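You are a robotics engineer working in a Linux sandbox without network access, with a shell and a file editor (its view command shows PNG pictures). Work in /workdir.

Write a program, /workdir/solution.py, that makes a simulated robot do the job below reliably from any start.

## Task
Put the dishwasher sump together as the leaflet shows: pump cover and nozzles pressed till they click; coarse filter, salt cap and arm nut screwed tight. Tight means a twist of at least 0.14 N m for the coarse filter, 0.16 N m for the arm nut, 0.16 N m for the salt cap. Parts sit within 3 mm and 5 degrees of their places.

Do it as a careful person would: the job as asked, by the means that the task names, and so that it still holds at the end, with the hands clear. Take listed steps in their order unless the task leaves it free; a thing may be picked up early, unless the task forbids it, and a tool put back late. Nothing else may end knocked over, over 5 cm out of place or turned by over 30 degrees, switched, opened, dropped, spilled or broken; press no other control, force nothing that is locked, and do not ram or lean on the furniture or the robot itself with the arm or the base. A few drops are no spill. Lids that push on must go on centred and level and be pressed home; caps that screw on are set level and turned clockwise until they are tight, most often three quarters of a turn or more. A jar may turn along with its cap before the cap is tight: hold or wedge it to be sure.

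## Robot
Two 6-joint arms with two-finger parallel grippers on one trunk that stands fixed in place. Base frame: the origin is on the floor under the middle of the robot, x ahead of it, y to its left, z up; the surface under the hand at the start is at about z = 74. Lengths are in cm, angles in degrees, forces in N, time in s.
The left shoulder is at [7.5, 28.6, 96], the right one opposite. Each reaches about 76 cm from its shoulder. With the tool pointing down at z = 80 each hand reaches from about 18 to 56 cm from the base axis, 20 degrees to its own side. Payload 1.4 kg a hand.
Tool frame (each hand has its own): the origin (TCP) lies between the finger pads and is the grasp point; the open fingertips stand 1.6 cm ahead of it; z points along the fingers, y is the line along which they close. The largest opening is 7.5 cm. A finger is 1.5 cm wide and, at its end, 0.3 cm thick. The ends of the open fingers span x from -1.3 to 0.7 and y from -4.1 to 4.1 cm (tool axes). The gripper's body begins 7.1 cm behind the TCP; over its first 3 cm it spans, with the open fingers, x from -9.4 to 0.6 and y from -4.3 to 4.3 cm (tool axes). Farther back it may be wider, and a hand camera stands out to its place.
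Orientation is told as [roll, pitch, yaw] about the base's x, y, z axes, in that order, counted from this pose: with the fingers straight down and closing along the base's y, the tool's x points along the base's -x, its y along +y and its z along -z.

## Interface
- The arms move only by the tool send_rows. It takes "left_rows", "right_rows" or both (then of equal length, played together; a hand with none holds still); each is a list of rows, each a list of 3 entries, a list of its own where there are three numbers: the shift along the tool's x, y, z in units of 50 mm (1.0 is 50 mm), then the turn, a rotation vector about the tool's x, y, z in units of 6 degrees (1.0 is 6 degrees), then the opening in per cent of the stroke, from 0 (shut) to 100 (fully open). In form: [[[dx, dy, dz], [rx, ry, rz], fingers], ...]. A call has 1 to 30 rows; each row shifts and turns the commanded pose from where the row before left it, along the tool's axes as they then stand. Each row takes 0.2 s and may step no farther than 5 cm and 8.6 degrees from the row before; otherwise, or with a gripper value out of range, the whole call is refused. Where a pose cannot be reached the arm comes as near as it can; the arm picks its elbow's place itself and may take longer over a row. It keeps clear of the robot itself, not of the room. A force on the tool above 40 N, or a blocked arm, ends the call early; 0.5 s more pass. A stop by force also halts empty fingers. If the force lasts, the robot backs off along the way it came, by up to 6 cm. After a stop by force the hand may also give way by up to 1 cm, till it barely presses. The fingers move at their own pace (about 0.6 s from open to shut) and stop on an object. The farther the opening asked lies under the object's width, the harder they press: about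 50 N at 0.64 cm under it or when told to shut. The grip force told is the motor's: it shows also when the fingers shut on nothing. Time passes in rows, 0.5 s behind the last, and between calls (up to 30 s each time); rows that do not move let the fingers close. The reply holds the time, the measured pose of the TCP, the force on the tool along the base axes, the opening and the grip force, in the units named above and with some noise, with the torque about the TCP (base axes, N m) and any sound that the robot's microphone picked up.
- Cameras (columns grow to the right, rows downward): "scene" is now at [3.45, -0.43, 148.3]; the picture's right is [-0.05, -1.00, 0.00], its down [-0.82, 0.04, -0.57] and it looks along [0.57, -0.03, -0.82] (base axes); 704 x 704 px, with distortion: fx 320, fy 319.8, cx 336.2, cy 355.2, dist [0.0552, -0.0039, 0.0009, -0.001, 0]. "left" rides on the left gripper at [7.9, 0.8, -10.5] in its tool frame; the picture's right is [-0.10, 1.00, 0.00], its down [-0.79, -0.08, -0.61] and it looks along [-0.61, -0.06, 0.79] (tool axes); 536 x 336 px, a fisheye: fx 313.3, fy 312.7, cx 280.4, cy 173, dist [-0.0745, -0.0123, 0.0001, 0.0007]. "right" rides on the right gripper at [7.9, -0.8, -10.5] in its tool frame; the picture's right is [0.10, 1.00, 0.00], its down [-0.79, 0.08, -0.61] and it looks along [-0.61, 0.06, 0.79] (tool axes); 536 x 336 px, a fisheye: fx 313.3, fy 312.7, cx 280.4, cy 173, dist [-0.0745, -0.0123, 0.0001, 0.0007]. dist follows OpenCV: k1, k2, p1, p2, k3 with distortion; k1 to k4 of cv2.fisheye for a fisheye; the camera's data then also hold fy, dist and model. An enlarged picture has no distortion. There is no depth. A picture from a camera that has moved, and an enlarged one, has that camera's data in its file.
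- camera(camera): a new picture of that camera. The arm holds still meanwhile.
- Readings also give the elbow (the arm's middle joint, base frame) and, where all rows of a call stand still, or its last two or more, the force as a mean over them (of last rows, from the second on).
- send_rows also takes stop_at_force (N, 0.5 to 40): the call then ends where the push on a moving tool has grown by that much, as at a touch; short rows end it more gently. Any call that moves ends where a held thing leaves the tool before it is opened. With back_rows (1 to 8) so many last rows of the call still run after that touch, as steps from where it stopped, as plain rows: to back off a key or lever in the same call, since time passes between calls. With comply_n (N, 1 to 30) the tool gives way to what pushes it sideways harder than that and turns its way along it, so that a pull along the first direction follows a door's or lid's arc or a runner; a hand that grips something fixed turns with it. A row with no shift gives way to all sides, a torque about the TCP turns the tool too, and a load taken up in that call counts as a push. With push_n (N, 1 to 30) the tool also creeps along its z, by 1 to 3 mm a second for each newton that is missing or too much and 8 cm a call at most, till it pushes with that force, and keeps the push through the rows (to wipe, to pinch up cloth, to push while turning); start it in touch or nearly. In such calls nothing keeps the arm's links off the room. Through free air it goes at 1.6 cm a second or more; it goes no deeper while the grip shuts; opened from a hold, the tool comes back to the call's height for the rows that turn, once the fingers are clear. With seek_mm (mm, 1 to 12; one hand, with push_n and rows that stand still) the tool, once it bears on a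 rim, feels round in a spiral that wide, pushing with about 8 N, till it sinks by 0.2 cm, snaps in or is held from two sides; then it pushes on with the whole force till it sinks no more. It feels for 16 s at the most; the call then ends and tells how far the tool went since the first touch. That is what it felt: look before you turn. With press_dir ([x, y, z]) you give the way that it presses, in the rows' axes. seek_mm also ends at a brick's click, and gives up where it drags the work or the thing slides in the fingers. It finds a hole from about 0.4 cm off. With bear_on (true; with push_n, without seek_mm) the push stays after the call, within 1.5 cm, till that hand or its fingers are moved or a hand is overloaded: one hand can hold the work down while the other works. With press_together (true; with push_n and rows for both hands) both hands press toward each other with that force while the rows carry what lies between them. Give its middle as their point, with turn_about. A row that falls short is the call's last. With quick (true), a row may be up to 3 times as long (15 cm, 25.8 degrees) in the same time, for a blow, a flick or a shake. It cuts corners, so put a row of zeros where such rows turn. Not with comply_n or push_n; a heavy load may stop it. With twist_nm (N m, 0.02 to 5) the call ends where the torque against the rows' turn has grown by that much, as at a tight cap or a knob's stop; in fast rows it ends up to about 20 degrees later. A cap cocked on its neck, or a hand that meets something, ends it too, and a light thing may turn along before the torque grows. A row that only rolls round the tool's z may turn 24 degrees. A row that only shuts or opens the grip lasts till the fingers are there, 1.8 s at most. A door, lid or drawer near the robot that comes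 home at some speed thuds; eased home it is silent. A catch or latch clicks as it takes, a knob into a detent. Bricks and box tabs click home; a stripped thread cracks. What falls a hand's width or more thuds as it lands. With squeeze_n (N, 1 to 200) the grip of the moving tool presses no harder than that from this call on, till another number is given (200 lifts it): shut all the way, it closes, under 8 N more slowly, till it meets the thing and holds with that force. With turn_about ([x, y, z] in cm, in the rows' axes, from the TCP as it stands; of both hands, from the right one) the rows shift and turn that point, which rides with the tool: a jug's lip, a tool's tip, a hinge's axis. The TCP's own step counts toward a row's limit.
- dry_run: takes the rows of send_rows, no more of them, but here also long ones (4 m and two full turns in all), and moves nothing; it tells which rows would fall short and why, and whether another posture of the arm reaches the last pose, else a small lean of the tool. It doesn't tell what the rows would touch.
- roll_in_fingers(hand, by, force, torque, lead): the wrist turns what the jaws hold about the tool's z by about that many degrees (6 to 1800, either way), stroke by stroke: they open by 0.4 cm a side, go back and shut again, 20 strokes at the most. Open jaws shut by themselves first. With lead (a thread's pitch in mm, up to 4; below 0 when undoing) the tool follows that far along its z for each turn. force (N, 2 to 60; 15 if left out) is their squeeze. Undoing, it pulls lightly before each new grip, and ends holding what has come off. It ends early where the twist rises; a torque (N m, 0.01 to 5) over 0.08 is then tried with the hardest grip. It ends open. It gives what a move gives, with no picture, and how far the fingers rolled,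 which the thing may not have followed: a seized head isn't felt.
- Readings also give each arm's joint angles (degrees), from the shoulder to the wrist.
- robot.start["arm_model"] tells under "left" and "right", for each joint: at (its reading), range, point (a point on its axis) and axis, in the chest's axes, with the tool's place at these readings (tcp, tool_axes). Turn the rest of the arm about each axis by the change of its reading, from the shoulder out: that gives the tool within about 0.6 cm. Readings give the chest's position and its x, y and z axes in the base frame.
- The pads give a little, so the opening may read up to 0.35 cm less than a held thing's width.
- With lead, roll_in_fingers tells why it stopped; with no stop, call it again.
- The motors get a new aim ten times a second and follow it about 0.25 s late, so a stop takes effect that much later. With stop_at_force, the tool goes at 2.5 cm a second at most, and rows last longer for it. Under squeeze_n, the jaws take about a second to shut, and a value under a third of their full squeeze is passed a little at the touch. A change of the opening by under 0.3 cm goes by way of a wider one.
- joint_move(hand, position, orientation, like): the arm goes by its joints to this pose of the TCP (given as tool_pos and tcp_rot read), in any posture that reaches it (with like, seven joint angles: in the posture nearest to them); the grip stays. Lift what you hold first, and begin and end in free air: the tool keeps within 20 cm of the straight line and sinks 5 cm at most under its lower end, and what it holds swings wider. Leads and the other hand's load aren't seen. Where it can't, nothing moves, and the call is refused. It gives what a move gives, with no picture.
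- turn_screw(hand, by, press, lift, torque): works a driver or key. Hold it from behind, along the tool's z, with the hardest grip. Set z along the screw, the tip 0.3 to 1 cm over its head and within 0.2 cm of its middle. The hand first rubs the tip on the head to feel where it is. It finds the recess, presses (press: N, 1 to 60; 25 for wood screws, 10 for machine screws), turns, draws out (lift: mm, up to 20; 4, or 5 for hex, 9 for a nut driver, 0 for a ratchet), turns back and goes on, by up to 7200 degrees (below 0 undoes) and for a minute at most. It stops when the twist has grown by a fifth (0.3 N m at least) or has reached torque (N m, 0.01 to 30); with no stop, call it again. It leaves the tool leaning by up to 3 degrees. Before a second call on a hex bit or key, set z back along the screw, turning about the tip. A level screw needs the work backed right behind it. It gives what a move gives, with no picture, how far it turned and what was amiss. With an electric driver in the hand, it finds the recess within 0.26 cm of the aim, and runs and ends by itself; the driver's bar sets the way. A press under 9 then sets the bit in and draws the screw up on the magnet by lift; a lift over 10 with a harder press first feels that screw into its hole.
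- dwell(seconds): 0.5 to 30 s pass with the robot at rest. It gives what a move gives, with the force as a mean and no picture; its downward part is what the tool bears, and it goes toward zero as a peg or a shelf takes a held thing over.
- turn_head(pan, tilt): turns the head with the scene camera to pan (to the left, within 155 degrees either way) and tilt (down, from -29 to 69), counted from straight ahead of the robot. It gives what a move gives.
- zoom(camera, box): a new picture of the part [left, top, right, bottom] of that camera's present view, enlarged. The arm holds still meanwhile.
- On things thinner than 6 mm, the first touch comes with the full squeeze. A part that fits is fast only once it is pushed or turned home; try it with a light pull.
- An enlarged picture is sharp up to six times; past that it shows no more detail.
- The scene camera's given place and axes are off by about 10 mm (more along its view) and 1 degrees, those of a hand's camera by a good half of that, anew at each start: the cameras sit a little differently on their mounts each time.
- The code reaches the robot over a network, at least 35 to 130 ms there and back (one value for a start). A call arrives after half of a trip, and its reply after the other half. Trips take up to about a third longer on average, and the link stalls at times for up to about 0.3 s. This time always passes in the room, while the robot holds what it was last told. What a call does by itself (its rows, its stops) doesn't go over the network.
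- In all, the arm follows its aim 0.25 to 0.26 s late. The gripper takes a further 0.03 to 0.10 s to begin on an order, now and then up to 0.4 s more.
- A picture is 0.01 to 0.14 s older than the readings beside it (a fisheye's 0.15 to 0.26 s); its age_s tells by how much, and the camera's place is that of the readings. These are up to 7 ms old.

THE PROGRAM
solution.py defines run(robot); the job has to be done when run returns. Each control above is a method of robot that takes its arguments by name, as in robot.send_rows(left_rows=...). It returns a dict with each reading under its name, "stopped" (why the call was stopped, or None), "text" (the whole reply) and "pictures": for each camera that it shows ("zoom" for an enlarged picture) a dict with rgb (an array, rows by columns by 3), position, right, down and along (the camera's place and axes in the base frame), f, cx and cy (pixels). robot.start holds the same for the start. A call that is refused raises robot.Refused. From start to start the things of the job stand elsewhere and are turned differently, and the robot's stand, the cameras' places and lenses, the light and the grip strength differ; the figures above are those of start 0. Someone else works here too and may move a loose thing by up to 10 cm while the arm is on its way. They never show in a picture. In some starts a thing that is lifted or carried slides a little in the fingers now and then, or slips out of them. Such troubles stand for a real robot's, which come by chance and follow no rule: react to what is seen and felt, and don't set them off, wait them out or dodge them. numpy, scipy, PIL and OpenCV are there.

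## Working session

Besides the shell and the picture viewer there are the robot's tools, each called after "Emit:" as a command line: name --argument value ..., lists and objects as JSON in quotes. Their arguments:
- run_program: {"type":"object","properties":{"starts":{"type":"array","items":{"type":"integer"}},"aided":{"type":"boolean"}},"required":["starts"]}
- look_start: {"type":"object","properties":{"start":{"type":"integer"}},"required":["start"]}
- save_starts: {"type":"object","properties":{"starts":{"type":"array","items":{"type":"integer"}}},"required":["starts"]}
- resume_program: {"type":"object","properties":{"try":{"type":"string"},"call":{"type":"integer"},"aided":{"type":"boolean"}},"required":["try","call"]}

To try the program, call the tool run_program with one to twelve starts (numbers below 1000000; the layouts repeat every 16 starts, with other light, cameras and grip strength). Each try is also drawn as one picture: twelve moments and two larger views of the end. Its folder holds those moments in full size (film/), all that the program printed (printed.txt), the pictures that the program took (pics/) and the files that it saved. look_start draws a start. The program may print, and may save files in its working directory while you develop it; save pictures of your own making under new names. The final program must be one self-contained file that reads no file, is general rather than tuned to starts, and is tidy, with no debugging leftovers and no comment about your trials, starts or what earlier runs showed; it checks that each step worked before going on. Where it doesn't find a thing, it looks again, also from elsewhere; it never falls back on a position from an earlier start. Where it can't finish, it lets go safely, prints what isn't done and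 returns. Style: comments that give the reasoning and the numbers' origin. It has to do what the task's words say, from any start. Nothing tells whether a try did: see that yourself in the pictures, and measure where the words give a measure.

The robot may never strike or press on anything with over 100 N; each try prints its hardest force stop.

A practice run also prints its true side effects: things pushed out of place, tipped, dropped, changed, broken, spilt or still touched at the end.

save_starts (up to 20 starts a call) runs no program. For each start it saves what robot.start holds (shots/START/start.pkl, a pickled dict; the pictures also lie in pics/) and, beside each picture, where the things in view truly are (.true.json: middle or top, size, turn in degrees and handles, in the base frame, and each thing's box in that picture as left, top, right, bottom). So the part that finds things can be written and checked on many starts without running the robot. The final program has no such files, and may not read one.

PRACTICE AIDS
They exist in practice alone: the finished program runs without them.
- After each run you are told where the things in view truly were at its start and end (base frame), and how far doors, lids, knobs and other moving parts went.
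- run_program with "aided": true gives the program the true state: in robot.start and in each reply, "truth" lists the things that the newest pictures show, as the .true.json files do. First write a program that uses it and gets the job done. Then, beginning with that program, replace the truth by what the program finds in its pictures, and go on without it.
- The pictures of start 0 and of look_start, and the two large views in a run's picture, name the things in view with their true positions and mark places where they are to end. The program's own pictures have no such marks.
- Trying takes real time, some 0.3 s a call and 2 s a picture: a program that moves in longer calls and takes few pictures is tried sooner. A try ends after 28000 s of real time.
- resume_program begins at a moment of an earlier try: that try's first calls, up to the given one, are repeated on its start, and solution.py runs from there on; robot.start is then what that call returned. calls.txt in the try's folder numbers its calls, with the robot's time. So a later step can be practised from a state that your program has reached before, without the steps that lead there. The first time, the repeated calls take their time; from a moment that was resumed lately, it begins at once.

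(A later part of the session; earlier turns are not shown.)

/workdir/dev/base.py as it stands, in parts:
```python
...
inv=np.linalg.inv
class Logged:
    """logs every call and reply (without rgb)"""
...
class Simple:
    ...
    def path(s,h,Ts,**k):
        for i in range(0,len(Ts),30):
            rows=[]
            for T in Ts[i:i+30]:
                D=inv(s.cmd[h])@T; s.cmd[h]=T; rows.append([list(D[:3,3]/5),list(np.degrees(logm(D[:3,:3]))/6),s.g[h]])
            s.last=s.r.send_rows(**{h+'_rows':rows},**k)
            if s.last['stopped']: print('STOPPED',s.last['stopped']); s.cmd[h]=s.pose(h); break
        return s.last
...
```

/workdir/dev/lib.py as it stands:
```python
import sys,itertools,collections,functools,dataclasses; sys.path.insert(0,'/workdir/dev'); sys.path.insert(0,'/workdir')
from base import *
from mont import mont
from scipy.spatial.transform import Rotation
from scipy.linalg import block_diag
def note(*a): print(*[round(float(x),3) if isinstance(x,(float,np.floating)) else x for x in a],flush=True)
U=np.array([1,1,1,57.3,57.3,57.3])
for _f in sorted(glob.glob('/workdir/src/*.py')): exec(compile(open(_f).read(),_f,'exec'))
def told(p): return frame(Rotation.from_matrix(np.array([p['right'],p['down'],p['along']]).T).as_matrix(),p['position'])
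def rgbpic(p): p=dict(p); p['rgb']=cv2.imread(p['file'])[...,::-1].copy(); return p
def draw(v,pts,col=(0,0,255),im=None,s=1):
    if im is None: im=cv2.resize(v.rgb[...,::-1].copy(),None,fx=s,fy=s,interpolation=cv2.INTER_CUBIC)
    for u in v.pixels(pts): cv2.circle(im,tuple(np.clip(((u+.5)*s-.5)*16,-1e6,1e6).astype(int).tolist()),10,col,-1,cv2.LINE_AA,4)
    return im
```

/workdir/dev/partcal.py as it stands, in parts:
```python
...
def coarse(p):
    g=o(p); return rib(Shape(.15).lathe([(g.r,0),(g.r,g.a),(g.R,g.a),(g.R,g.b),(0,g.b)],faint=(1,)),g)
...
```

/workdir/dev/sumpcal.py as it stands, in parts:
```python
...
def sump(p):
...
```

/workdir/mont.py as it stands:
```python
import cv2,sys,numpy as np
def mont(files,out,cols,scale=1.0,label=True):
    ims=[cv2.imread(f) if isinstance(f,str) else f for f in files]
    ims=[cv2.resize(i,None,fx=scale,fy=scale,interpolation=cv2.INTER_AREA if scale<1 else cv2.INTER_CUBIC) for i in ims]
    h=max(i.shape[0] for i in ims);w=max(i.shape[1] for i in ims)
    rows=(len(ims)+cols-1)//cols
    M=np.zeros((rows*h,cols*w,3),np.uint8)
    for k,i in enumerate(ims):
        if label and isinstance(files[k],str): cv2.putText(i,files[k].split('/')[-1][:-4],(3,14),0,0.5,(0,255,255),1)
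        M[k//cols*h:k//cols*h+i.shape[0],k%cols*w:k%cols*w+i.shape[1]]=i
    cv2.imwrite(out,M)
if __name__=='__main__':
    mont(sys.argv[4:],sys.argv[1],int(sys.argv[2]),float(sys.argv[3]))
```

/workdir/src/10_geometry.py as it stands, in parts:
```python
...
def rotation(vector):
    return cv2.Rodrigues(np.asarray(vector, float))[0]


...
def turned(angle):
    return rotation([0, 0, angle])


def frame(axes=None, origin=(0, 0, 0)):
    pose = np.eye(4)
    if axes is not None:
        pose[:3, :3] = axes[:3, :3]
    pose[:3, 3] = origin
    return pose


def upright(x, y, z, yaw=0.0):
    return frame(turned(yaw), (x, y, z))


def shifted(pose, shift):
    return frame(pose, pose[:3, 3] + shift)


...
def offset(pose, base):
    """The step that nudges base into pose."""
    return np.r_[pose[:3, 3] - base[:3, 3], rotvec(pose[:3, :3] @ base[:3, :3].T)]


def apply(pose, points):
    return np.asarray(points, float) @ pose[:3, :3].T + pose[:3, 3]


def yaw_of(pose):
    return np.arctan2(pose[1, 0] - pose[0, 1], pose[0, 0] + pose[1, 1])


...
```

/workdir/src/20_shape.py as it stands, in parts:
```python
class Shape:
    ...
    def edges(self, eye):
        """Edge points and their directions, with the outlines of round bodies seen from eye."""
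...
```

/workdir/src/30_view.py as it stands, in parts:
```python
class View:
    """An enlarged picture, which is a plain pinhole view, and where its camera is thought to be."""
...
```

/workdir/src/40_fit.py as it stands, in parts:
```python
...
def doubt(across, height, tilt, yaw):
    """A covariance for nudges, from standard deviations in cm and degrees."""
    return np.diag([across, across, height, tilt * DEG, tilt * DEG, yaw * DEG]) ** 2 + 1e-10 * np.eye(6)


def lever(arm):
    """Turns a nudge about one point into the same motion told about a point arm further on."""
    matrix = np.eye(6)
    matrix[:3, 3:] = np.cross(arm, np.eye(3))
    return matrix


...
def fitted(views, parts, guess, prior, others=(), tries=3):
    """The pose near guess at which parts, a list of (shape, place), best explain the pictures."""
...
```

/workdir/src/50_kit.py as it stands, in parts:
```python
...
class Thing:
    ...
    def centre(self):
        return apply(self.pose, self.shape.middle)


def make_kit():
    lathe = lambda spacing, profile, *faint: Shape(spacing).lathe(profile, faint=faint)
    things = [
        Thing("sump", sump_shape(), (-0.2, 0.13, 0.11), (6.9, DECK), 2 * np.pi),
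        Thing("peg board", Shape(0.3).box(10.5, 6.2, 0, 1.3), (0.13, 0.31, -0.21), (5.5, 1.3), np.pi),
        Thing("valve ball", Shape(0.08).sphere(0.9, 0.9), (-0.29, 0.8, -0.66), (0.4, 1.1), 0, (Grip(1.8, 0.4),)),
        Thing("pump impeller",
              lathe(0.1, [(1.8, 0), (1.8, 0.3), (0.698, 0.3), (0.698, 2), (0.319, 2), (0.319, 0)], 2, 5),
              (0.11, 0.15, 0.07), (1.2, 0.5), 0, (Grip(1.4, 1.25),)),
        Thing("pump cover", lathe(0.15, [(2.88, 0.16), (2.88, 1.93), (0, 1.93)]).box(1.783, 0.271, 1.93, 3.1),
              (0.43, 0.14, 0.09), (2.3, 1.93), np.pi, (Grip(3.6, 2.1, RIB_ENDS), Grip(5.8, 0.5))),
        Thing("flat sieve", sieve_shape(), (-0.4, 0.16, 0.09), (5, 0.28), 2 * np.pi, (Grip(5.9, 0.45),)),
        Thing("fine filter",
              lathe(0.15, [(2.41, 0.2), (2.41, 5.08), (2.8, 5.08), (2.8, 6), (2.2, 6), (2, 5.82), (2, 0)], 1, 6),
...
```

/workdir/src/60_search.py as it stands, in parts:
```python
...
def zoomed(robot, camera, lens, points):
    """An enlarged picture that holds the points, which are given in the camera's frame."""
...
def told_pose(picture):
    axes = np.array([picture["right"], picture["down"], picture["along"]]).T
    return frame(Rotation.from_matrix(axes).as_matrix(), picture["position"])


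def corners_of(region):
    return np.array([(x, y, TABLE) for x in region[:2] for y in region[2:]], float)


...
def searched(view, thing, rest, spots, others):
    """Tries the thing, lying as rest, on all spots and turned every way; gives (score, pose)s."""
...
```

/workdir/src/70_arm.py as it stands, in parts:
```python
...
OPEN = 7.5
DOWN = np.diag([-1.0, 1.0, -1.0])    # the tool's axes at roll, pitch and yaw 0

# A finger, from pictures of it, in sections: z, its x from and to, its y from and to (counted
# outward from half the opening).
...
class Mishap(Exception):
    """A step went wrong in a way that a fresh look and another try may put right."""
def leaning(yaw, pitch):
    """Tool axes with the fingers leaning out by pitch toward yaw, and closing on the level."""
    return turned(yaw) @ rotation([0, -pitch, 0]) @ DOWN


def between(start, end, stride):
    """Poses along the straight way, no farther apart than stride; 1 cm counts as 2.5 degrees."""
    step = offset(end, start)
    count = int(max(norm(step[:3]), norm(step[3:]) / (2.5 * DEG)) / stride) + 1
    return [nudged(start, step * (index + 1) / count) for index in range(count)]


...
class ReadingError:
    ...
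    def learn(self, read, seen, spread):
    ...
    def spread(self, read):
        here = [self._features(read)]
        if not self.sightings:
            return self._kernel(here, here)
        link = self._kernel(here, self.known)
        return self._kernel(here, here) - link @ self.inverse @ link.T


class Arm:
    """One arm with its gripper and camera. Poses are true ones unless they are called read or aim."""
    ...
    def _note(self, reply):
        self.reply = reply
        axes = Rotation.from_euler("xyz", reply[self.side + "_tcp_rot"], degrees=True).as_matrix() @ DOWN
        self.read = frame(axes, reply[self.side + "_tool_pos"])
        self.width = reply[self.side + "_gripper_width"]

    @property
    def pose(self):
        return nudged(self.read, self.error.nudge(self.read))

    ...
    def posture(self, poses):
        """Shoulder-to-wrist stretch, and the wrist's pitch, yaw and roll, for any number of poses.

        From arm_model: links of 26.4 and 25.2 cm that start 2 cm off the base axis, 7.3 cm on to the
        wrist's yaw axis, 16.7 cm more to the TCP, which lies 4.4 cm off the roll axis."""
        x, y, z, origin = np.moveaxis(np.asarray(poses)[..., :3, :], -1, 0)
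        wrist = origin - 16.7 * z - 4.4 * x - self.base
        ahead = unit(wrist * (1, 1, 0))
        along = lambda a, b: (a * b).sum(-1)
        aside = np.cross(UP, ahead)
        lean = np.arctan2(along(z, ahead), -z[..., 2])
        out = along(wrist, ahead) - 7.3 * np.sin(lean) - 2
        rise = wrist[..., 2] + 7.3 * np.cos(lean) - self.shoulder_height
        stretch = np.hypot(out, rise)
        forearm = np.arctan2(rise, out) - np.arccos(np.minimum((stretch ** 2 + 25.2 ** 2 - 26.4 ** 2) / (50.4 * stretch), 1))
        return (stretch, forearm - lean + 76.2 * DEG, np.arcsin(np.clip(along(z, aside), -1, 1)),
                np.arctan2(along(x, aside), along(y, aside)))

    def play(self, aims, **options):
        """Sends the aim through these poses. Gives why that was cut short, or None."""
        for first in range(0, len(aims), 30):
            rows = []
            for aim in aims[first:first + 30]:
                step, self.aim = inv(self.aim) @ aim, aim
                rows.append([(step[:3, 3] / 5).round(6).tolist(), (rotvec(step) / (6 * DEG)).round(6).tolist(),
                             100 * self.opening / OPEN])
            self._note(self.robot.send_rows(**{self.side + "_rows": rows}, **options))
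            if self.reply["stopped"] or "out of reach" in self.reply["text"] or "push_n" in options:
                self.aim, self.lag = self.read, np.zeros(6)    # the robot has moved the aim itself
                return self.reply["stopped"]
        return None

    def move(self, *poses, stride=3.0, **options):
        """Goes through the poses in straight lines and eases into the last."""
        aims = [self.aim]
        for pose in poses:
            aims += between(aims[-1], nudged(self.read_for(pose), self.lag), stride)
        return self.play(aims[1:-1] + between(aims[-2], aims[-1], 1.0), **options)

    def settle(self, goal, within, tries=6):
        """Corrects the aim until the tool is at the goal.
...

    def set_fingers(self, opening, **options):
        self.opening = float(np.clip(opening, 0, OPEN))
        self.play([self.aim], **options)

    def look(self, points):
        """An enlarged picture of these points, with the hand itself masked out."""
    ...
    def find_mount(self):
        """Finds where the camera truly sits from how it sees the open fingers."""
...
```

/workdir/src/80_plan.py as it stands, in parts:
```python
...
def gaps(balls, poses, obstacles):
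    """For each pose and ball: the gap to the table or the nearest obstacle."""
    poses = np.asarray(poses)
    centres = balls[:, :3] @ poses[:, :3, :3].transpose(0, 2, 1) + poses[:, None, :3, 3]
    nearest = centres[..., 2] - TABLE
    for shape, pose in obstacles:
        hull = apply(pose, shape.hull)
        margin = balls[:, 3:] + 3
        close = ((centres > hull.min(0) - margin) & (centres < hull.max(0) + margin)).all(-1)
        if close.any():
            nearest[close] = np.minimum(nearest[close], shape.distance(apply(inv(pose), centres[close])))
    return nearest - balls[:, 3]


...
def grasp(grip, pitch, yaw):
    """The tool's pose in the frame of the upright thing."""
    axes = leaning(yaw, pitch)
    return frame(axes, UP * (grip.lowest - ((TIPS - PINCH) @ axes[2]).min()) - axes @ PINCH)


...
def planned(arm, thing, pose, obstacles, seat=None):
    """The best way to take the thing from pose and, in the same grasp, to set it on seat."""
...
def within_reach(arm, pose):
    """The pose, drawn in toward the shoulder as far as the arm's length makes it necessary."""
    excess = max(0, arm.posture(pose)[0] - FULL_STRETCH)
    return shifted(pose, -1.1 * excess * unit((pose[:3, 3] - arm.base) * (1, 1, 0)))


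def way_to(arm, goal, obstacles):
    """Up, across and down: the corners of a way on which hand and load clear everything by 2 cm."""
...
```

```bash
cd /workdir && python3 - <<'E'
p='/workdir/src/70_arm.py'; s=open(p).read()
s=s.replace('''        x, y, z, origin = np.moveaxis(np.asarray(poses)[..., :3, :], -1, 0)
        wrist = origin - 16.7 * z - 4.4 * x - self.base
''','''        poses = np.asarray(poses)
        origin = poses[..., :3, 3]
        somewhere = origin.reshape(-1, 3)[0]
        nudge = self.error.nudge(frame(leaning(self.bearing(somewhere), 30 * DEG), somewhere))
        x, y, z = np.moveaxis(rotation(-nudge[3:]) @ poses[..., :3, :3], -1, 0)
        wrist = origin - nudge[:3] - 16.7 * z - 4.4 * x - self.base
''')
open(p,'w').write(s)
E
cat > src/85_bench.py <<'E'


# ----------------------------------------------------------------------------------------------
# What is known about the bench. The sump is bolted down, so it is the measure of all the rest:
# every camera is located by how it sees the sump.
# ----------------------------------------------------------------------------------------------
# x and y from and to: the mat within the arms' reach, short of the other kit beyond y = 45.
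HALVES = {"left": (22, 82, -8, 46), "right": (22, 82, -66, -6)}
WHOLE = (22, 82, -66, 46)
SUNK = {"valve ball": 0.2, "yellow nozzle": 0.7, "green nozzle": 0.7}    # into holes of the peg board


def grid(region, step):
    x, y = np.meshgrid(np.arange(*region[:2], step), np.arange(*region[2:], step))
    return np.c_[x.ravel(), y.ravel(), np.full(x.size, TABLE)]


def around(thing, margin, pose=None):
    """Points that enclose the thing with a margin."""
    hull = apply(thing.pose if pose is None else pose, thing.shape.hull)
    return (hull[:, None] + margin * np.vstack([np.eye(3), -np.eye(3)])).reshape(-1, 3)


class Bench:
    def __init__(self, robot):
        self.robot = robot
        self.things = make_kit()
        self.sump, self.board = self.things["sump"], self.things["peg board"]
        self.arms = {side: Arm(robot, side) for side in HALVES}
        self.lens = robot.start["pictures"]["scene"]
        self.eye = told_pose(self.lens)

    def models(self, *but):
        return [thing.model for thing in self.things.values() if thing.pose is not None and thing not in but]

    def scene_view(self, points):
        return View(zoomed(self.robot, "scene", self.lens, apply(inv(self.eye), points)), self.eye)

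    def find_sump(self):
        for pan, tilt in ((-8, 57), (0, 50), (-16, 62)):    # the first centres the mat
            self.robot.turn_head(pan=pan, tilt=tilt)
            self.lens = self.robot.camera(camera="scene")["pictures"]["scene"]
            self.eye = told_pose(self.lens)
            found = searched(self.scene_view(corners_of(WHOLE)), self.sump, np.eye(4), grid((32, 66, -26, 14), 0.6), [])
            for _, guess in found[:3]:
                view = self.scene_view(around(self.sump, 2, guess))
                prior = doubt(0.3, 0.3, 1.2, 1)
                prior[:3, :3] += 2 * np.outer(view.pose[:3, 2], view.pose[:3, 2])
                fit = fitted([view], [(self.sump.shape, np.eye(4))], guess, prior)
                if fit.quality > 0.75:
                    self.sump.pose = upright(*guess[:2, 3], TABLE, yaw_of(fit.pose))
                    self.eye = self.sump.pose @ inv(fit.pose) @ self.eye
                    return
        raise Mishap("the sump is not to be seen")

    def spots_for(self, thing, region):
        """Where the thing could lie: on the mat or on the peg board, and not inside another thing."""
        spots = grid(region, 0.5 if np.ptp(thing.shape.hull[:, 0]) > 10 else 0.25)
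        for other in self.things.values():
            if other.pose is None or other is thing:
                continue
            local, hull = apply(inv(other.pose), spots * (1, 1, 0) + UP * other.centre[2]), other.shape.hull
            inside = ((local > 0.9 * hull.min(0)) & (local < 0.9 * hull.max(0))).all(1)
            if other is self.board:
                spots[inside, 2] += 1.3 - SUNK.get(thing.name.rstrip(" 12"), 0)
            else:
                spots = spots[~inside]
        return spots

    def survey(self, things):
        """Looks for these things all over the mat; those not seen are left without a pose."""
        views = {side: self.scene_view(corners_of(np.add(half, (0, 0, -6, 6)))) for side, half in HALVES.items()}
        for thing in things:
            thing.pose = None
        # The large things go first, since they carry or hide the small ones.
        for thing in sorted(things, key=lambda thing: -np.prod(np.ptp(thing.shape.hull, axis=0))):
            found = [entry for side, view in views.items()
                     for entry in searched(view, thing, np.eye(4), self.spots_for(thing, HALVES[side]), self.models())]
            score, pose = max(found, key=lambda entry: entry[0], default=(0, None))
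            note("survey", thing.name, score, None if pose is None else (pose[:3, 3], round(yaw_of(pose) / DEG)))
            if score > 0.45:
                thing.pose = upright(*pose[:3, 3], yaw_of(pose))

    def sight(self, arm, thing, views, looseness, least=0.55):
        """Fits a resting thing in hand views and learns from it where the arm is. Gives the fit."""
        tool = arm.pose
        to_thing = lever(thing.pose[:3, 3] - tool[:3, 3])
        prior = to_thing @ (2 * arm.error.spread(arm.read) + doubt(0.05, 0.05, 0.2, 0.2)) @ to_thing.T + looseness
        fit = fitted(views, [(thing.shape, np.eye(4))], thing.pose, prior, self.models(thing))
        note("  sight", thing.name, fit.quality, fit.count, offset(fit.pose, thing.pose) * U)
        dump(views, thing, fit, self.models(thing))
        if fit.quality < least or fit.count < 25:
            return None
        back = inv(to_thing)
        arm.error.learn(arm.read, thing.pose @ inv(fit.pose) @ tool, back @ (4 * fit.spread + looseness) @ back.T)
        change = arm.pose @ inv(tool)
        for view in views:
            view.pose = change @ view.pose
        if arm.load:
            arm.load.pose = arm.pose @ arm.hold
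        return fit._replace(pose=change @ fit.pose)

    def sight_sump(self, arm, *more_views):
        # Up to 45 degrees off the camera's axis: wider pictures get too coarse.
        points = apply(inv(arm.pose @ arm.mount), around(self.sump, 2))
        points = points / np.maximum(points[:, 2:], 1e-3)
        points = np.c_[np.clip(points[:, :2], -0.9, 0.9), np.ones(len(points))]
        view = arm.look(apply(arm.pose @ arm.mount, points))
        return self.sight(arm, self.sump, [view, *more_views], doubt(0, 0, 0, 0))

    def sight_loose(self, arm, thing, margin):
        """Updates where a loose thing lies, as this arm sees it."""
        view = arm.look(around(thing, 0.4 + margin))
        fit = self.sight(arm, thing, [view], doubt(0.3 * margin, 0.1, 0.5, 6))
        if fit:
            axes = turned(yaw_of(fit.pose @ inv(thing.pose))) @ thing.pose[:3, :3]
            thing.pose = frame(axes, apply(fit.pose, thing.shape.middle) - axes @ thing.shape.middle)
        return fit

    def sight_load(self, arm, looseness):
        """Updates how the load sits in the fingers. Gives the view, or None if it is not there."""
        load, tool = arm.load, arm.pose
        load.pose = tool @ arm.hold
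        view = arm.look(around(load, 0.6))
        pinch = frame(tool, apply(tool, PINCH))    # it turns and slides about the pads
        axes = np.kron(np.eye(2), tool[:3, :3])
        prior = axes @ np.diag(looseness * np.array([0.2, 0.05, 0.2, 1.5 * DEG, 5 * DEG, 2 * DEG])) ** 2 @ axes.T
        fit = fitted([view], [(load.shape, inv(pinch) @ load.pose)], pinch, prior, self.models(load))
        note("  load", load.name, fit.quality, fit.count, axes.T @ offset(fit.pose, pinch) * U, arm.width)
        dump([view], load, fit._replace(pose=fit.pose @ inv(pinch) @ load.pose), self.models(load))
        if fit.quality < 0.5:
            return None
        load.pose = fit.pose @ inv(pinch) @ load.pose
        arm.hold = inv(tool) @ load.pose
        return view
E
cat > src/90_job.py <<'E'


# ----------------------------------------------------------------------------------------------
# Handling.
# ----------------------------------------------------------------------------------------------
class Hands(Bench):
    def travel(self, arm, goal):
        stopped = arm.move(*way_to(arm, goal, self.models(arm.load)))
        if stopped:
            raise Mishap(f"the {arm.side} arm was stopped on its way: {stopped}")

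    def park(self, arm):
        """High up and to the side, where the arm hides nothing from the scene camera."""
        place = np.array([27, 44 * np.sign(arm.base[1]), 100])
        if norm(arm.pose[:3, 3] - place) > 6:
            self.travel(arm, frame(leaning(arm.bearing(place), 20 * DEG), place))

    def take_turn(self, arm):
        """Gets the other arm out of the way and, the first time, this one to know its error."""
        for other in self.arms.values():
            if other is not arm:
                self.park(other)
        middle = self.sump.pose[:3, 3]
        bearing = arm.bearing(middle)
        # From 10 cm short of the sump and 18 cm up, the camera sees all of it beside the fingers.
        for turn, pitch in ((0, 10), (25, 22), (-20, 5), (10, 0)):
            if len(arm.error.sightings) >= 2:
                return
            yaw = bearing + turn * DEG * np.sign(arm.base[1])
            self.travel(arm, frame(leaning(yaw, pitch * DEG), middle + turned(yaw) @ (-10, 0, 18)))
            self.sight_sump(arm)
        if not arm.error.sightings:
            raise Mishap(f"the {arm.side} camera does not see the sump")

    def pick(self, arm, thing, plan):
        wide = plan.grip.width + 2 * PLAY
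        over = lambda height: within_reach(arm, shifted(thing.pose @ plan.grasp, UP * height))
        depth = 2 * thing.shape.middle[2] - plan.grip.lowest
        arm.opening = min(OPEN, wide + 2)
        self.travel(arm, over(depth + 2))
        if not self.sight_loose(arm, thing, 1.5):
            raise Mishap(f"the {thing.name} is not where it was")
        arm.move(over(depth + 0.3))
        if not self.sight_loose(arm, thing, 0.4):
            raise Mishap(f"the {thing.name} is not where it was")
        arm.opening = min(OPEN, wide)
        arm.settle(over(depth + 0.3), 0.15)
        arm.move(over(0.1), stride=0.5)
        arm.settle(over(0), 0.08)
        note("  at grasp", offset(arm.pose, over(0)) * U, arm.posture(arm.pose)[0])
        arm.set_fingers(0)
        note("  shut", offset(arm.pose, over(0)) * U, arm.width, arm.reply[arm.side + "_finger_force"])
        arm.load, arm.hold = thing, inv(arm.pose) @ thing.pose
        arm.move(over(2.5), stride=0.6)
        if not self.sight_load(arm, 1):
            raise Mishap(f"the {thing.name} did not come along")

    def begin(self):
        for arm in self.arms.values():
            self.park(arm)
            arm.find_mount()
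        self.find_sump()
        self.survey([thing for thing in self.things.values() if thing is not self.sump])
E
cat >> dev/lib.py <<'E'
_n=[0]; _R=[None]
def dump(views,thing,fit,others):
    if _R[0] is None: return
    for v in views:
        _n[0]+=1
        im=draw(v,v.edges([(thing.shape,fit.pose)],others)[0]); cv2.drawContours(im,cv2.findContours(v.blind,cv2.RETR_LIST,cv2.CHAIN_APPROX_SIMPLE)[0],-1,(255,128,0),1)
        cv2.imwrite(f'fit_{_R[0].n:04d}_{_n[0]:03d}_{thing.name.replace(" ","")}.jpg',im)
        with open('fits.pkl','ab') as f: pickle.dump(dict(n=_R[0].n,k=_n[0],name=thing.name,png=cv2.imencode('.png',v.rgb)[1],f=v.f,c=v.centre,pose=v.pose,blind=cv2.imencode('.png',v.blind)[1],fit=tuple(fit),others={t.name:t.pose for t in _R[0].job.things.values() if t.pose is not None and t is not thing}),f)
def fits(run):
    with open(run+'/fits.pkl','rb') as f:
        while True:
            try: yield pickle.load(f)
            except EOFError: return
def viewof(d):
    v=View(dict(rgb=cv2.imdecode(d['png'],1),f=d['f'],cx=d['c'][0]+.5,cy=d['c'][1]+.5),d['pose']); v.blind=cv2.imdecode(d['blind'],0); return v
def checkpoint(J,tag):
    d=dict(eye=J.eye,lens=J.lens,things={n:t.pose for n,t in J.things.items()},done=[t.name for t in getattr(J,'done',[])],arms={h:{k:(v.name if k=='load' and v else v) for k,v in a.__dict__.items() if k not in('robot','reply')} for h,a in J.arms.items()})
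    pickle.dump(d,open(f'ck_{J.robot.n}.pkl','wb')); note('CK',J.robot.n,tag,'t=%.0f cpu=%.0f'%(time.time()-J.t0,time.process_time()))
def make(cls,robot,resume=None):
    R=Logged(robot); _R[0]=R
    if resume:
        st=pickle.load(open('/workdir/shots/0/start.pkl','rb')); R.start={**st,**{k:v for k,v in robot.start.items() if k!='pictures'}}
    J=cls(R); R.job=J; J.t0=time.time()
    if resume:
        d=pickle.load(open(glob.glob(f'/workdir/runs/{resume[0]}*/ck_{resume[1]}.pkl')[0],'rb')); R.n=resume[1]; J.eye,J.lens=d['eye'],d['lens']
        for n,p in d['things'].items(): J.things[n].pose=p
        J.done=[J.things[n] for n in d['done']]
        for h,a in J.arms.items():
            a.__dict__.update(d['arms'][h]); a.load=a.load and J.things[a.load]
    return J
def extra(r): return [l for l in r['text'].split('\n') if not l.startswith(('left_','right_','time_s','chest','head'))]
E
cat > solution.py <<'E'
import sys; sys.path.insert(0,'/workdir/dev')
from lib import *
def run(robot):
    J=make(Hands,robot); J.begin(); a=J.arms['right']; J.take_turn(a); checkpoint(J,'known')
    note(a.error.nudge(a.read)*U)
    # stiffness: press the shut fingers on the sump's deck
    p=apply(J.sump.pose,(10.5,3,5)); a.opening=0
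    G=upright(*p)@grasp(Grip(0,0),22*DEG,a.bearing(p)-.3); J.travel(a,shifted(G,UP*2)); J.sight_sump(a); a.settle(shifted(G,UP*.6),.05); J.sight_sump(a)
    def rep(t):
        r=a.reply; note(t,offset(a.pose,G)*U,'lag',offset(a.aim,a.read)*U,r['right_ft_force'],r.get('right_mean force'),r['right_ft_torque'],r['stopped'],extra(r))
    A=a.aim
    for d in (0,.3,.6,.9,1.3,1.8,2.3,2.8,1.8,.9,0):
        a.play(between(a.aim,shifted(A,-UP*d),.3)+[shifted(A,-UP*d)]*5); rep(d)
    a.play(between(a.aim,shifted(A,-UP*2.5),.1),stop_at_force=5); rep('stop5'); a.play([a.aim]*5); rep('still')
    for f in (5,15,25):
        a.play([a.aim]*15,push_n=f,press_dir=list(-a.read[2,:3])); rep(f'push{f}'); a.play([a.aim]*5); rep('still')
    a.play(between(a.aim,shifted(a.aim,UP*1),.3)); rep('up1')
    k=J.things['valve ball']; seat=J.sump.pose@upright(*BALL_SEAT,1.4); pl=planned(a,k,k.pose,J.models(k),seat); J.pick(a,k,pl); checkpoint(J,'ball')
    J.travel(a,shifted(pl.seat,UP*4)@inv(a.hold)); J.sight_sump(a,J.sight_load(a,1))
    a.move(shifted(pl.seat,UP*1)@inv(a.hold),stride=1); J.sight_sump(a,J.sight_load(a,1))
    a.settle(shifted(pl.seat,UP*.3)@inv(a.hold),.05); a.set_fingers(2.5); k.pose=pl.seat; a.load=None; a.move(shifted(a.pose,UP*3)); J.sight_sump(a); J.sight_loose(a,k,.5)
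E
```

```text
(no output)
```

Emit:
run_program --starts '[3]' --aided true

```text
start 3: the program ran to its end; ended at 122 s after 79 calls; force stops 0; side effects: su ball is still touched; picture: runs/010_start3/film.png
truly, at the start (base frame, cm): pump impeller middle [38.3, -30.4, 76.3], turned -84.0 degrees; valve ball middle [39.8, -45.5, 76.0], turned 6.0 degrees; flat sieve middle [38.2, 20.3, 76.0], turned -104.0 degrees; fine filter middle [60.7, 15.3, 77.0], turned -93.0 degrees; thrust ring middle [38.8, -35.8, 75.7], turned -84.0 degrees; nozzle arm middle [64.8, -34.7, 75.0], turned -86.0 degrees; pump cover middle [73.0, 21.4, 75.5], turned -105.0 degrees; coarse filter middle [56.6, 23.4, 77.6], turned -72.0 degrees; arm nut middle [39.3, -40.9, 76.0], turned -84.0 degrees; yellow nozzle middle [32.8, -40.7, 75.6], turned -84.0 degrees; green nozzle middle [31.8, -30.7, 75.6], turned -84.0 degrees; green nozzle middle [33.3, -45.7, 75.6], turned -84.0 degrees; yellow nozzle middle [32.3, -35.7, 75.6], turned -84.0 degrees; salt cap middle [66.6, -51.8, 74.9], turned -72.0 degrees; sieve rest middle [38.5, 21.5, 74.7], turned -104.0 degrees; peg board middle [36.5, -37.8, 74.9], turned -84.0 degrees
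truly, at the end (base frame, cm): pump impeller middle [38.2, -30.8, 76.3], turned -87.0 degrees; valve ball middle [45.4, 1.9, 76.9], turned 134.0 degrees; flat sieve middle [38.2, 20.3, 76.0], turned -104.0 degrees; fine filter middle [60.7, 15.3, 77.0], turned -93.0 degrees; thrust ring middle [38.5, -36.2, 75.7], turned -86.0 degrees; nozzle arm middle [64.8, -34.7, 75.0], turned -86.0 degrees; pump cover middle [73.0, 21.4, 75.5], turned -105.0 degrees; coarse filter middle [56.6, 23.4, 77.6], turned -72.0 degrees; arm nut middle [38.8, -41.4, 76.0], turned -86.0 degrees; yellow nozzle middle [32.2, -40.9, 75.6], turned -86.0 degrees; green nozzle middle [31.6, -31.0, 75.6], turned -87.0 degrees; green nozzle middle [32.5, -46.0, 75.6], turned -86.0 degrees; yellow nozzle middle [32.0, -35.9, 75.6], turned -87.0 degrees; salt cap middle [66.6, -51.8, 74.9], turned -72.0 degrees; sieve rest middle [38.5, 21.5, 74.7], turned -104.0 degrees; marker ball middle [42.0, 55.0, 76.5], turned -90.0 degrees
tool changed by as much as was asked; the commanded pose now lies on the row's line, as far along as the tool got"]
still [-0.04 -0.23  0.29 -0.22 -0.05  0.02] lag [0. 0. 0. 0. 0. 0.] [-1.3, 0.7, -0.3] [-1.25, -0.58, -0.25] [0.0, -0.03, 0.01] None ["right joints allow a turn about the tool's z of: [100.0, -130.0]"]
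push5 [-0.04 -0.26  0.22 -0.22 -0.05 -0.08] lag [0. 0. 0. 0. 0. 0.] [-5.0, -1.2, 7.1] [-2.31, -0.58, 5.59] [0.02, -0.01, -0.02] None ["right joints allow a turn about the tool's z of: [100.0, -130.0]"]
still [-0.04 -0.24  0.24 -0.22 -0.05  0.02] lag [ 0.   -0.02 -0.02  0.   -0.   -0.1 ] [-2.5, 0.0, 7.2] [-2.93, -0.63, 6.97] [0.03, -0.01, -0.01] None ["right joints allow a turn about the tool's z of: [100.0, -130.0]"]
push15 [-0.04 -0.27  0.18 -0.23 -0.15  0.01] lag [0. 0. 0. 0. 0. 0.] [-3.6, -0.8, 16.3] [-4.06, -0.71, 14.22] [0.06, -0.02, -0.02] None ["right joints allow a turn about the tool's z of: [100.0, -130.0]"]
still [-0.05 -0.27  0.18 -0.23 -0.15  0.01] lag [0.01 0.   0.   0.   0.   0.  ] [-3.8, -1.2, 15.8] [-3.46, -0.72, 16.1] [0.09, 0.07, -0.02] None ["right joints allow a turn about the tool's z of: [100.0, -130.0]"]
push25 [-0.03 -0.25  0.13 -0.43 -0.25  0.13] lag [0. 0. 0. 0. 0. 0.] [-8.6, -2.4, 24.8] [-7.88, -1.67, 23.18] [0.12, 0.05, -0.05] None ["right joints allow a turn about the tool's z of: [100.0, -130.0]"]
still [-0.04 -0.25  0.13 -0.43 -0.25  0.13] lag [0.01 0.   0.   0.   0.   0.  ] [-8.7, -2.8, 25.2] [-9.05, -1.66, 25.16] [0.12, 0.07, -0.04] None ["right joints allow a turn about the tool's z of: [100.0, -130.0]"]
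up1 [-0.02 -0.33  0.13 -0.43 -0.26  0.13] lag [-0.01  0.08  1.    0.    0.    0.  ] [-9.1, -2.5, 20.0] None [0.06, -0.05, -0.02] None ["right joints allow a turn about the tool's z of: [100.0, -130.0]"]
  sight valve ball 0.965 58 [-1.03  0.05 -0.44  0.23  0.25 -0.03]
  sight valve ball 0.929 71 [-0.04 -0.03 -0.07  0.02 -0.03  0.  ]
  at grasp [ 0.04 -0.04  0.18 -0.24  0.07  0.02] 31.856
  shut [ 0.49 -0.19  0.2  -0.27 -1.17  0.12] 1.6 54.4
  load valve ball 0.938 39 [-0.39  0.08 -0.41 -0.25  2.17  1.51] 1.6
CK 63 ball t=154 cpu=23
  load valve ball 0.84 39 [ 0.   -0.   -0.01 -0.01  0.03 -0.03] 1.6
  sight sump 0.812 705 [ 0.19 -0.16  0.03 -0.36 -0.06 -0.11]
  load valve ball 0.981 19 [-0.1   0.01  0.14  0.03 -0.22  0.07] 1.6
  sight sump 0.766 535 [ 0.01 -0.03  0.01  0.35  0.05  0.37]
  sight sump 0.793 603 [ 0.03 -0.12  0.2   0.05  0.29  0.04]
  sight valve ball 0.869 29 [ 0.16 -0.57  0.24  0.12 -0.    0.05]
```

```bash
cd /workdir && sed -i "s/('left_','right_','time_s','chest','head')/('left_','right_','time_s','chest','head','left joints','right joints')/" dev/lib.py; grep -v survey runs/010_start3/printed.txt | head -24 | sed 's/\["right joints[^"]*"//' | cut -c1-520; ls runs/010_start3/*.jpg | wc -l; python3 mont.py tmp/a.png 5 0.56 $(ls runs/010_start3/*.jpg | tail -15)
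```

```text
left mount 0.879
right mount 0.859
  sight sump 0.889 1142 [ 1.01  0.51 -1.03 -2.42  2.29  3.73]
  sight sump 0.893 1211 [-0.05 -0.5  -0.05 -1.09  0.33 -0.14]
CK 14 known t=50 cpu=20
[-2.11 -0.52  0.39  3.64 -2.38 -3.56]
  sight sump 0.83 549 [-0.15  0.15 -0.36 -0.44  0.04 -0.12]
  sight sump 0.806 472 [-0.03  0.14  0.16 -0.01 -0.01  0.02]
0 [ 0.03 -0.18  0.38 -0.12  0.04  0.06] lag [-0.04  0.04 -0.09 -0.07  0.15 -0.28] [-1.1, -1.0, -0.5] [-1.23, -0.52, -0.01] [0.04, 0.01, 0.02] None ]
0.3 [ 0.01 -0.15  0.28 -0.12  0.14  0.06] lag [-0.02  0.02 -0.29 -0.07  0.05 -0.28] [-1.1, -0.5, 1.8] [-1.02, -0.34, 1.03] [0.05, 0.01, 0.01] None ]
0.6 [ 0.01 -0.13  0.27 -0.12  0.04  0.06] lag [-0.02  0.   -0.58 -0.07  0.15 -0.28] [-0.8, 0.7, 2.1] [-1.62, -0.75, 2.32] [0.05, 0.01, 0.01] None ]
0.9 [ 0.   -0.14  0.26 -0.12  0.04  0.06] lag [-0.01  0.01 -0.87 -0.07  0.15 -0.28] [1.2, 0.2, 3.7] [0.52, -0.28, 3.69] [0.08, 0.0, 0.01] None ]
1.3 [ 0.01 -0.17  0.25 -0.12  0.04  0.06] lag [-0.02  0.04 -1.26 -0.07  0.15 -0.28] [0.1, -0.7, 5.8] [-0.57, -0.13, 5.92] [0.04, 0.05, 0.0] None ]
1.8 [ 0.01 -0.17  0.24 -0.12  0.04  0.06] lag [-0.02  0.04 -1.75 -0.07  0.15 -0.28] [-1.0, -0.4, 7.5] [-0.61, -0.12, 8.17] [0.1, 0.02, -0.01] None ]
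2.3 [ 0.   -0.13  0.23 -0.21  0.05  0.02] lag [-0.01  0.   -2.24  0.03  0.16 -0.25] [-2.1, -0.2, 9.2] [-1.99, -0.91, 10.07] [0.07, 0.04, 0.01] None ]
2.8 [ 0.   -0.18  0.21 -0.13 -0.16  0.05] lag [-0.01  0.05 -2.72 -0.07  0.35 -0.28] [-2.7, -0.8, 11.0] [-3.71, -0.88, 11.88] [0.05, 0.0, -0.05] None ]
1.8 [-0.01 -0.19  0.23 -0.13 -0.26  0.05] lag [-0.    0.06 -1.74 -0.07  0.45 -0.28] [-1.1, -0.5, 7.4] [-1.44, -0.46, 6.93] [0.07, 0.09, -0.03] None ]
0.9 [ 0.   -0.19  0.25 -0.13 -0.26  0.05] lag [-0.01  0.06 -0.86 -0.07  0.45 -0.28] [-2.3, -0.9, 3.6] [-2.31, -0.74, 2.88] [0.03, -0.05, 0.02] None ]
0 [-0.05 -0.21  0.3  -0.22 -0.05  0.02] lag [ 0.04  0.08 -0.01  0.02  0.26 -0.25] [-1.2, 0.2, -1.1] [-1.92, -0.49, -0.48] [0.01, -0.01, 0.0] None ]
stop5 [-0.04 -0.23  0.29 -0.22 -0.05  0.02] lag [0. 0. 0. 0. 0. 0.] [-2.1, -0.8, 0.0] None [-0.01, -0.02, -0.04] stopped in row 4 (right hand): the force on the tool changed by as much as was asked; the commanded pose now lies on the row's line, as far along as the tool got , "stopped in row 4 (right hand): the force on the tool changed by as much as was asked; the commanded pose now lies on the row's line, as far along as the tool got"]
still [-0.04 -0.23  0.29 -0.22 -0.05  0.02] lag [0. 0. 0. 0. 0. 0.] [-1.3, 0.7, -0.3] [-1.25, -0.58, -0.25] [0.0, -0.03, 0.01] None ]
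push5 [-0.04 -0.26  0.22 -0.22 -0.05 -0.08] lag [0. 0. 0. 0. 0. 0.] [-5.0, -1.2, 7.1] [-2.31, -0.58, 5.59] [0.02, -0.01, -0.02] None ]
still [-0.04 -0.24  0.24 -0.22 -0.05  0.02] lag [ 0.   -0.02 -0.02  0.   -0.   -0.1 ] [-2.5, 0.0, 7.2] [-2.93, -0.63, 6.97] [0.03, -0.01, -0.01] None ]
push15 [-0.04 -0.27  0.18 -0.23 -0.15  0.01] lag [0. 0. 0. 0. 0. 0.] [-3.6, -0.8, 16.3] [-4.06, -0.71, 14.22] [0.06, -0.02, -0.02] None ]
15
```

View /workdir/tmp/a.png

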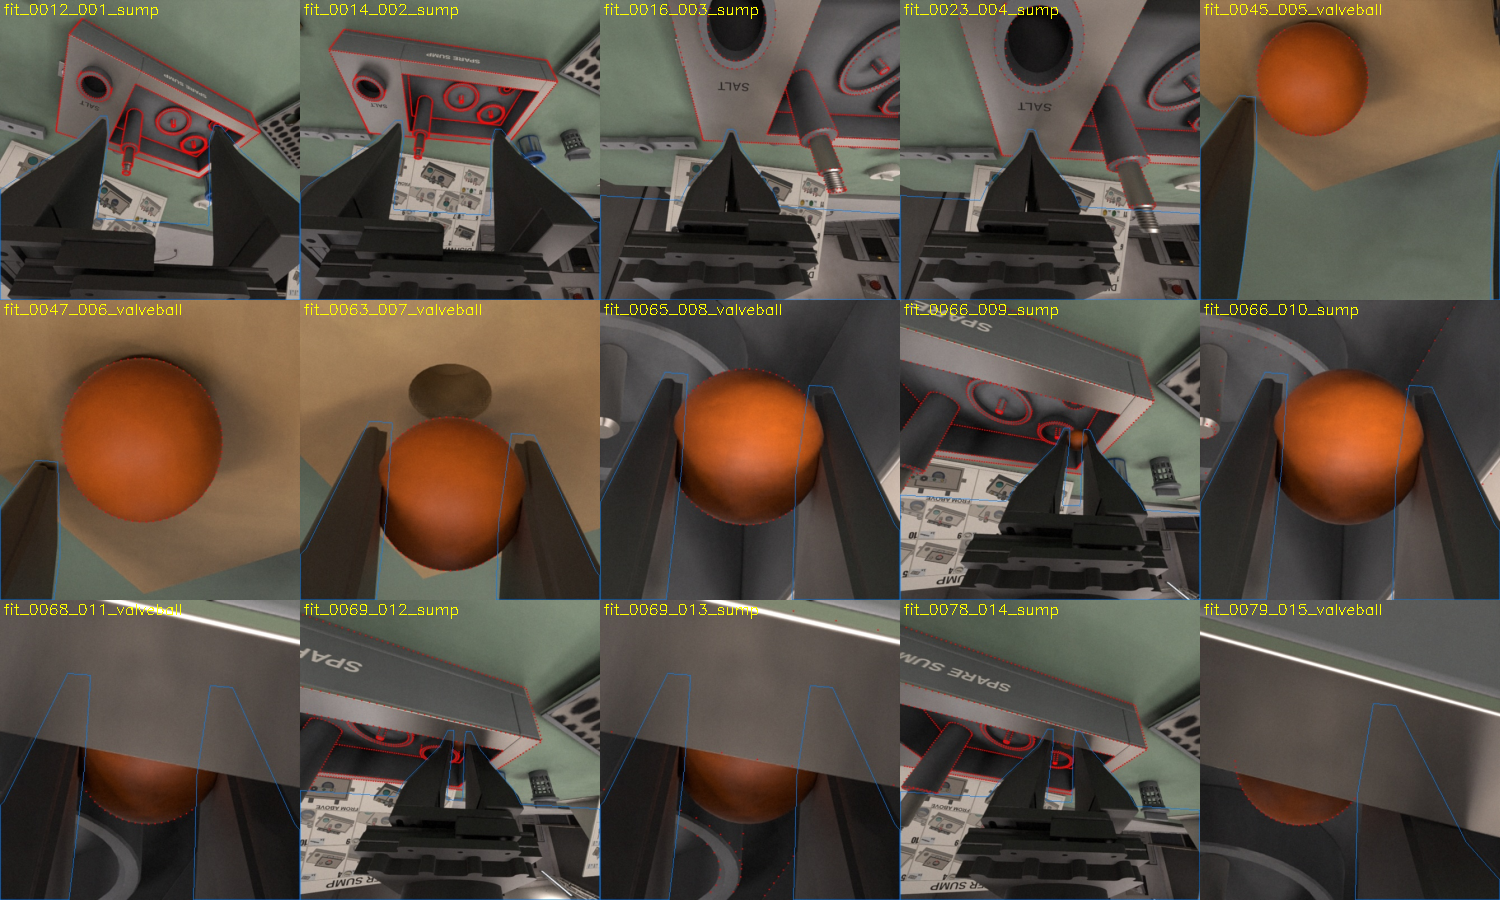

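```bash
cd /workdir && python3 - <<'E'
p='/workdir/src/70_arm.py'; s=open(p).read()
s=s.replace(''' or "push_n" in options:''',':')
s=s.replace('''        self.width = reply[self.side + "_gripper_width"]
''','''        self.width = reply[self.side + "_gripper_width"]
        self.force = np.array(reply.get(self.side + "_mean force") or reply[self.side + "_ft_force"])
        self.twist = reply[self.side + "_ft_torque"][2]
        if extra(reply): note("  !!", extra(reply))
''')
s=s.replace('''    def set_fingers(self''','''    def press(self, force, deepest):
        """Presses down with this force by aiming too deep, unless the TCP gets down to deepest."""
        for _ in range(8):
            self.play([self.aim] * 3) if _ == 0 else None
            missing = force - self.force[2]
            note("  press", self.pose[:3, 3], self.force, offset(self.aim, self.read) * U)
            if missing < 0.5 + 0.05 * force or self.pose[2, 3] < deepest:
                break
            aim = shifted(self.aim, -UP * min(missing / STIFFNESS, 1.0))
            self.play(between(self.aim, aim, 0.3) + [aim] * 3)

    def relax(self):
        """Takes the aim back to where the tool is, so that nothing springs when the fingers open."""
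        self.lag = np.zeros(6)
        self.play(between(self.aim, self.read, 0.8))

    def set_fingers(self''')
s=s.replace('''DOWN = np.diag''','''STIFFNESS = 4.5    # N per cm that the aim lies below the tool, as measured over the sump
DOWN = np.diag''')
open(p,'w').write(s)
p='/workdir/src/90_job.py'; s=open(p).read()
s=s.replace('''    def begin(self):''','''    def align(self, arm, looseness):
        view = self.sight_load(arm, looseness)
        if not view:
            raise Mishap(f"the {arm.load.name} is no longer in the fingers")
        self.sight_sump(arm, view)

    def lower(self, arm, seat, gates):
        thing = arm.load
        over = lambda height: shifted(seat, UP * height) @ inv(arm.hold)
        rep = lambda tag: note("  " + tag, offset(arm.pose @ arm.hold, seat) * U, arm.force)
        self.travel(arm, over(gates[0] + 2.5))
        self.align(arm, 1)
        for gate in gates:
            arm.move(over(gate + 0.6), stride=0.7)
            rep("near")
            self.align(arm, 0.3)
            arm.move(over(gate + 0.3))
            arm.settle(over(gate + 0.3), 0.05)
            rep("settled")
            arm.move(over(gate - 0.5), stride=0.2)
            rep("through")
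        arm.move(over(0), stride=0.4)
        rep("down")

    def let_go(self, arm, seat):
        thing = arm.load
        arm.relax()
        arm.set_fingers(arm.width + 2 * PLAY)
        thing.pose, arm.load = seat, None
        arm.move(shifted(arm.pose, UP * 5), stride=0.8)
        view = arm.look(around(thing, 0.8))
        self.sight_sump(arm, view)
        fit = fitted([view], [(thing.shape, np.eye(4))], seat, doubt(0.1, 0.4, 2, 3), self.models(thing))
        dump([view], thing, fit, self.models(thing))
        note("SEATED", thing.name, fit.quality, offset(fit.pose, seat) * U, [(t["centre"], t["foot_top_z"], t["tilt"], t["yaw"]) for t in arm.reply.get("truth", []) if thing.name.startswith(t["name"])])
        thing.pose = fit.pose

    def begin(self):''')
open(p,'w').write(s)
E
cat > solution.py <<'E'
import sys; sys.path.insert(0,'/workdir/dev')
from lib import *
def run(robot):
    J=make(Hands,robot); J.begin()
    for n,s,gates,f in (('valve ball',(*BALL_SEAT,1.6),[.1],1),('pump impeller',(*PUMP,1.1),[1.5],2),('pump cover',(*PUMP,1.6),[1.],20),('flat sieve',(*STUD,5),[7.9,3.7],3),('fine filter',(*STUD,1.1),[5.1,.7],3),('coarse filter',(*STUD,1.3),[5.8,1.3],3),('salt cap',(*NECK,5.1),[1.3],3),('thrust ring',(*SPINDLE,8.7),[4.2,2.9],3),('nozzle arm',(*SPINDLE,9.5),[3.4,2.1],3),('arm nut',(*SPINDLE,11.6),[1.3],3)):
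        k=J.things[n]; a=J.arms['left' if k.pose[1,3]>0 else 'right']; J.take_turn(a); checkpoint(J,n)
        pl=planned(a,k,k.pose,J.models(k),J.sump.pose@upright(*s)); note('PLAN',n,pl.cost,np.arccos(-pl.grasp[2,2])/DEG); J.pick(a,k,pl)
        J.lower(a,pl.seat,gates); a.press(f,0); J.align(a,.3); note('  final',offset(a.pose@a.hold,pl.seat)*U); checkpoint(J,n+' down'); J.let_go(a,pl.seat)
    J.park(a); note([(t['name'],t['centre'],t['foot_top_z'],t['tilt']) for t in J.robot.camera(camera='scene')['truth']])
E
```

```text
(no output)
```

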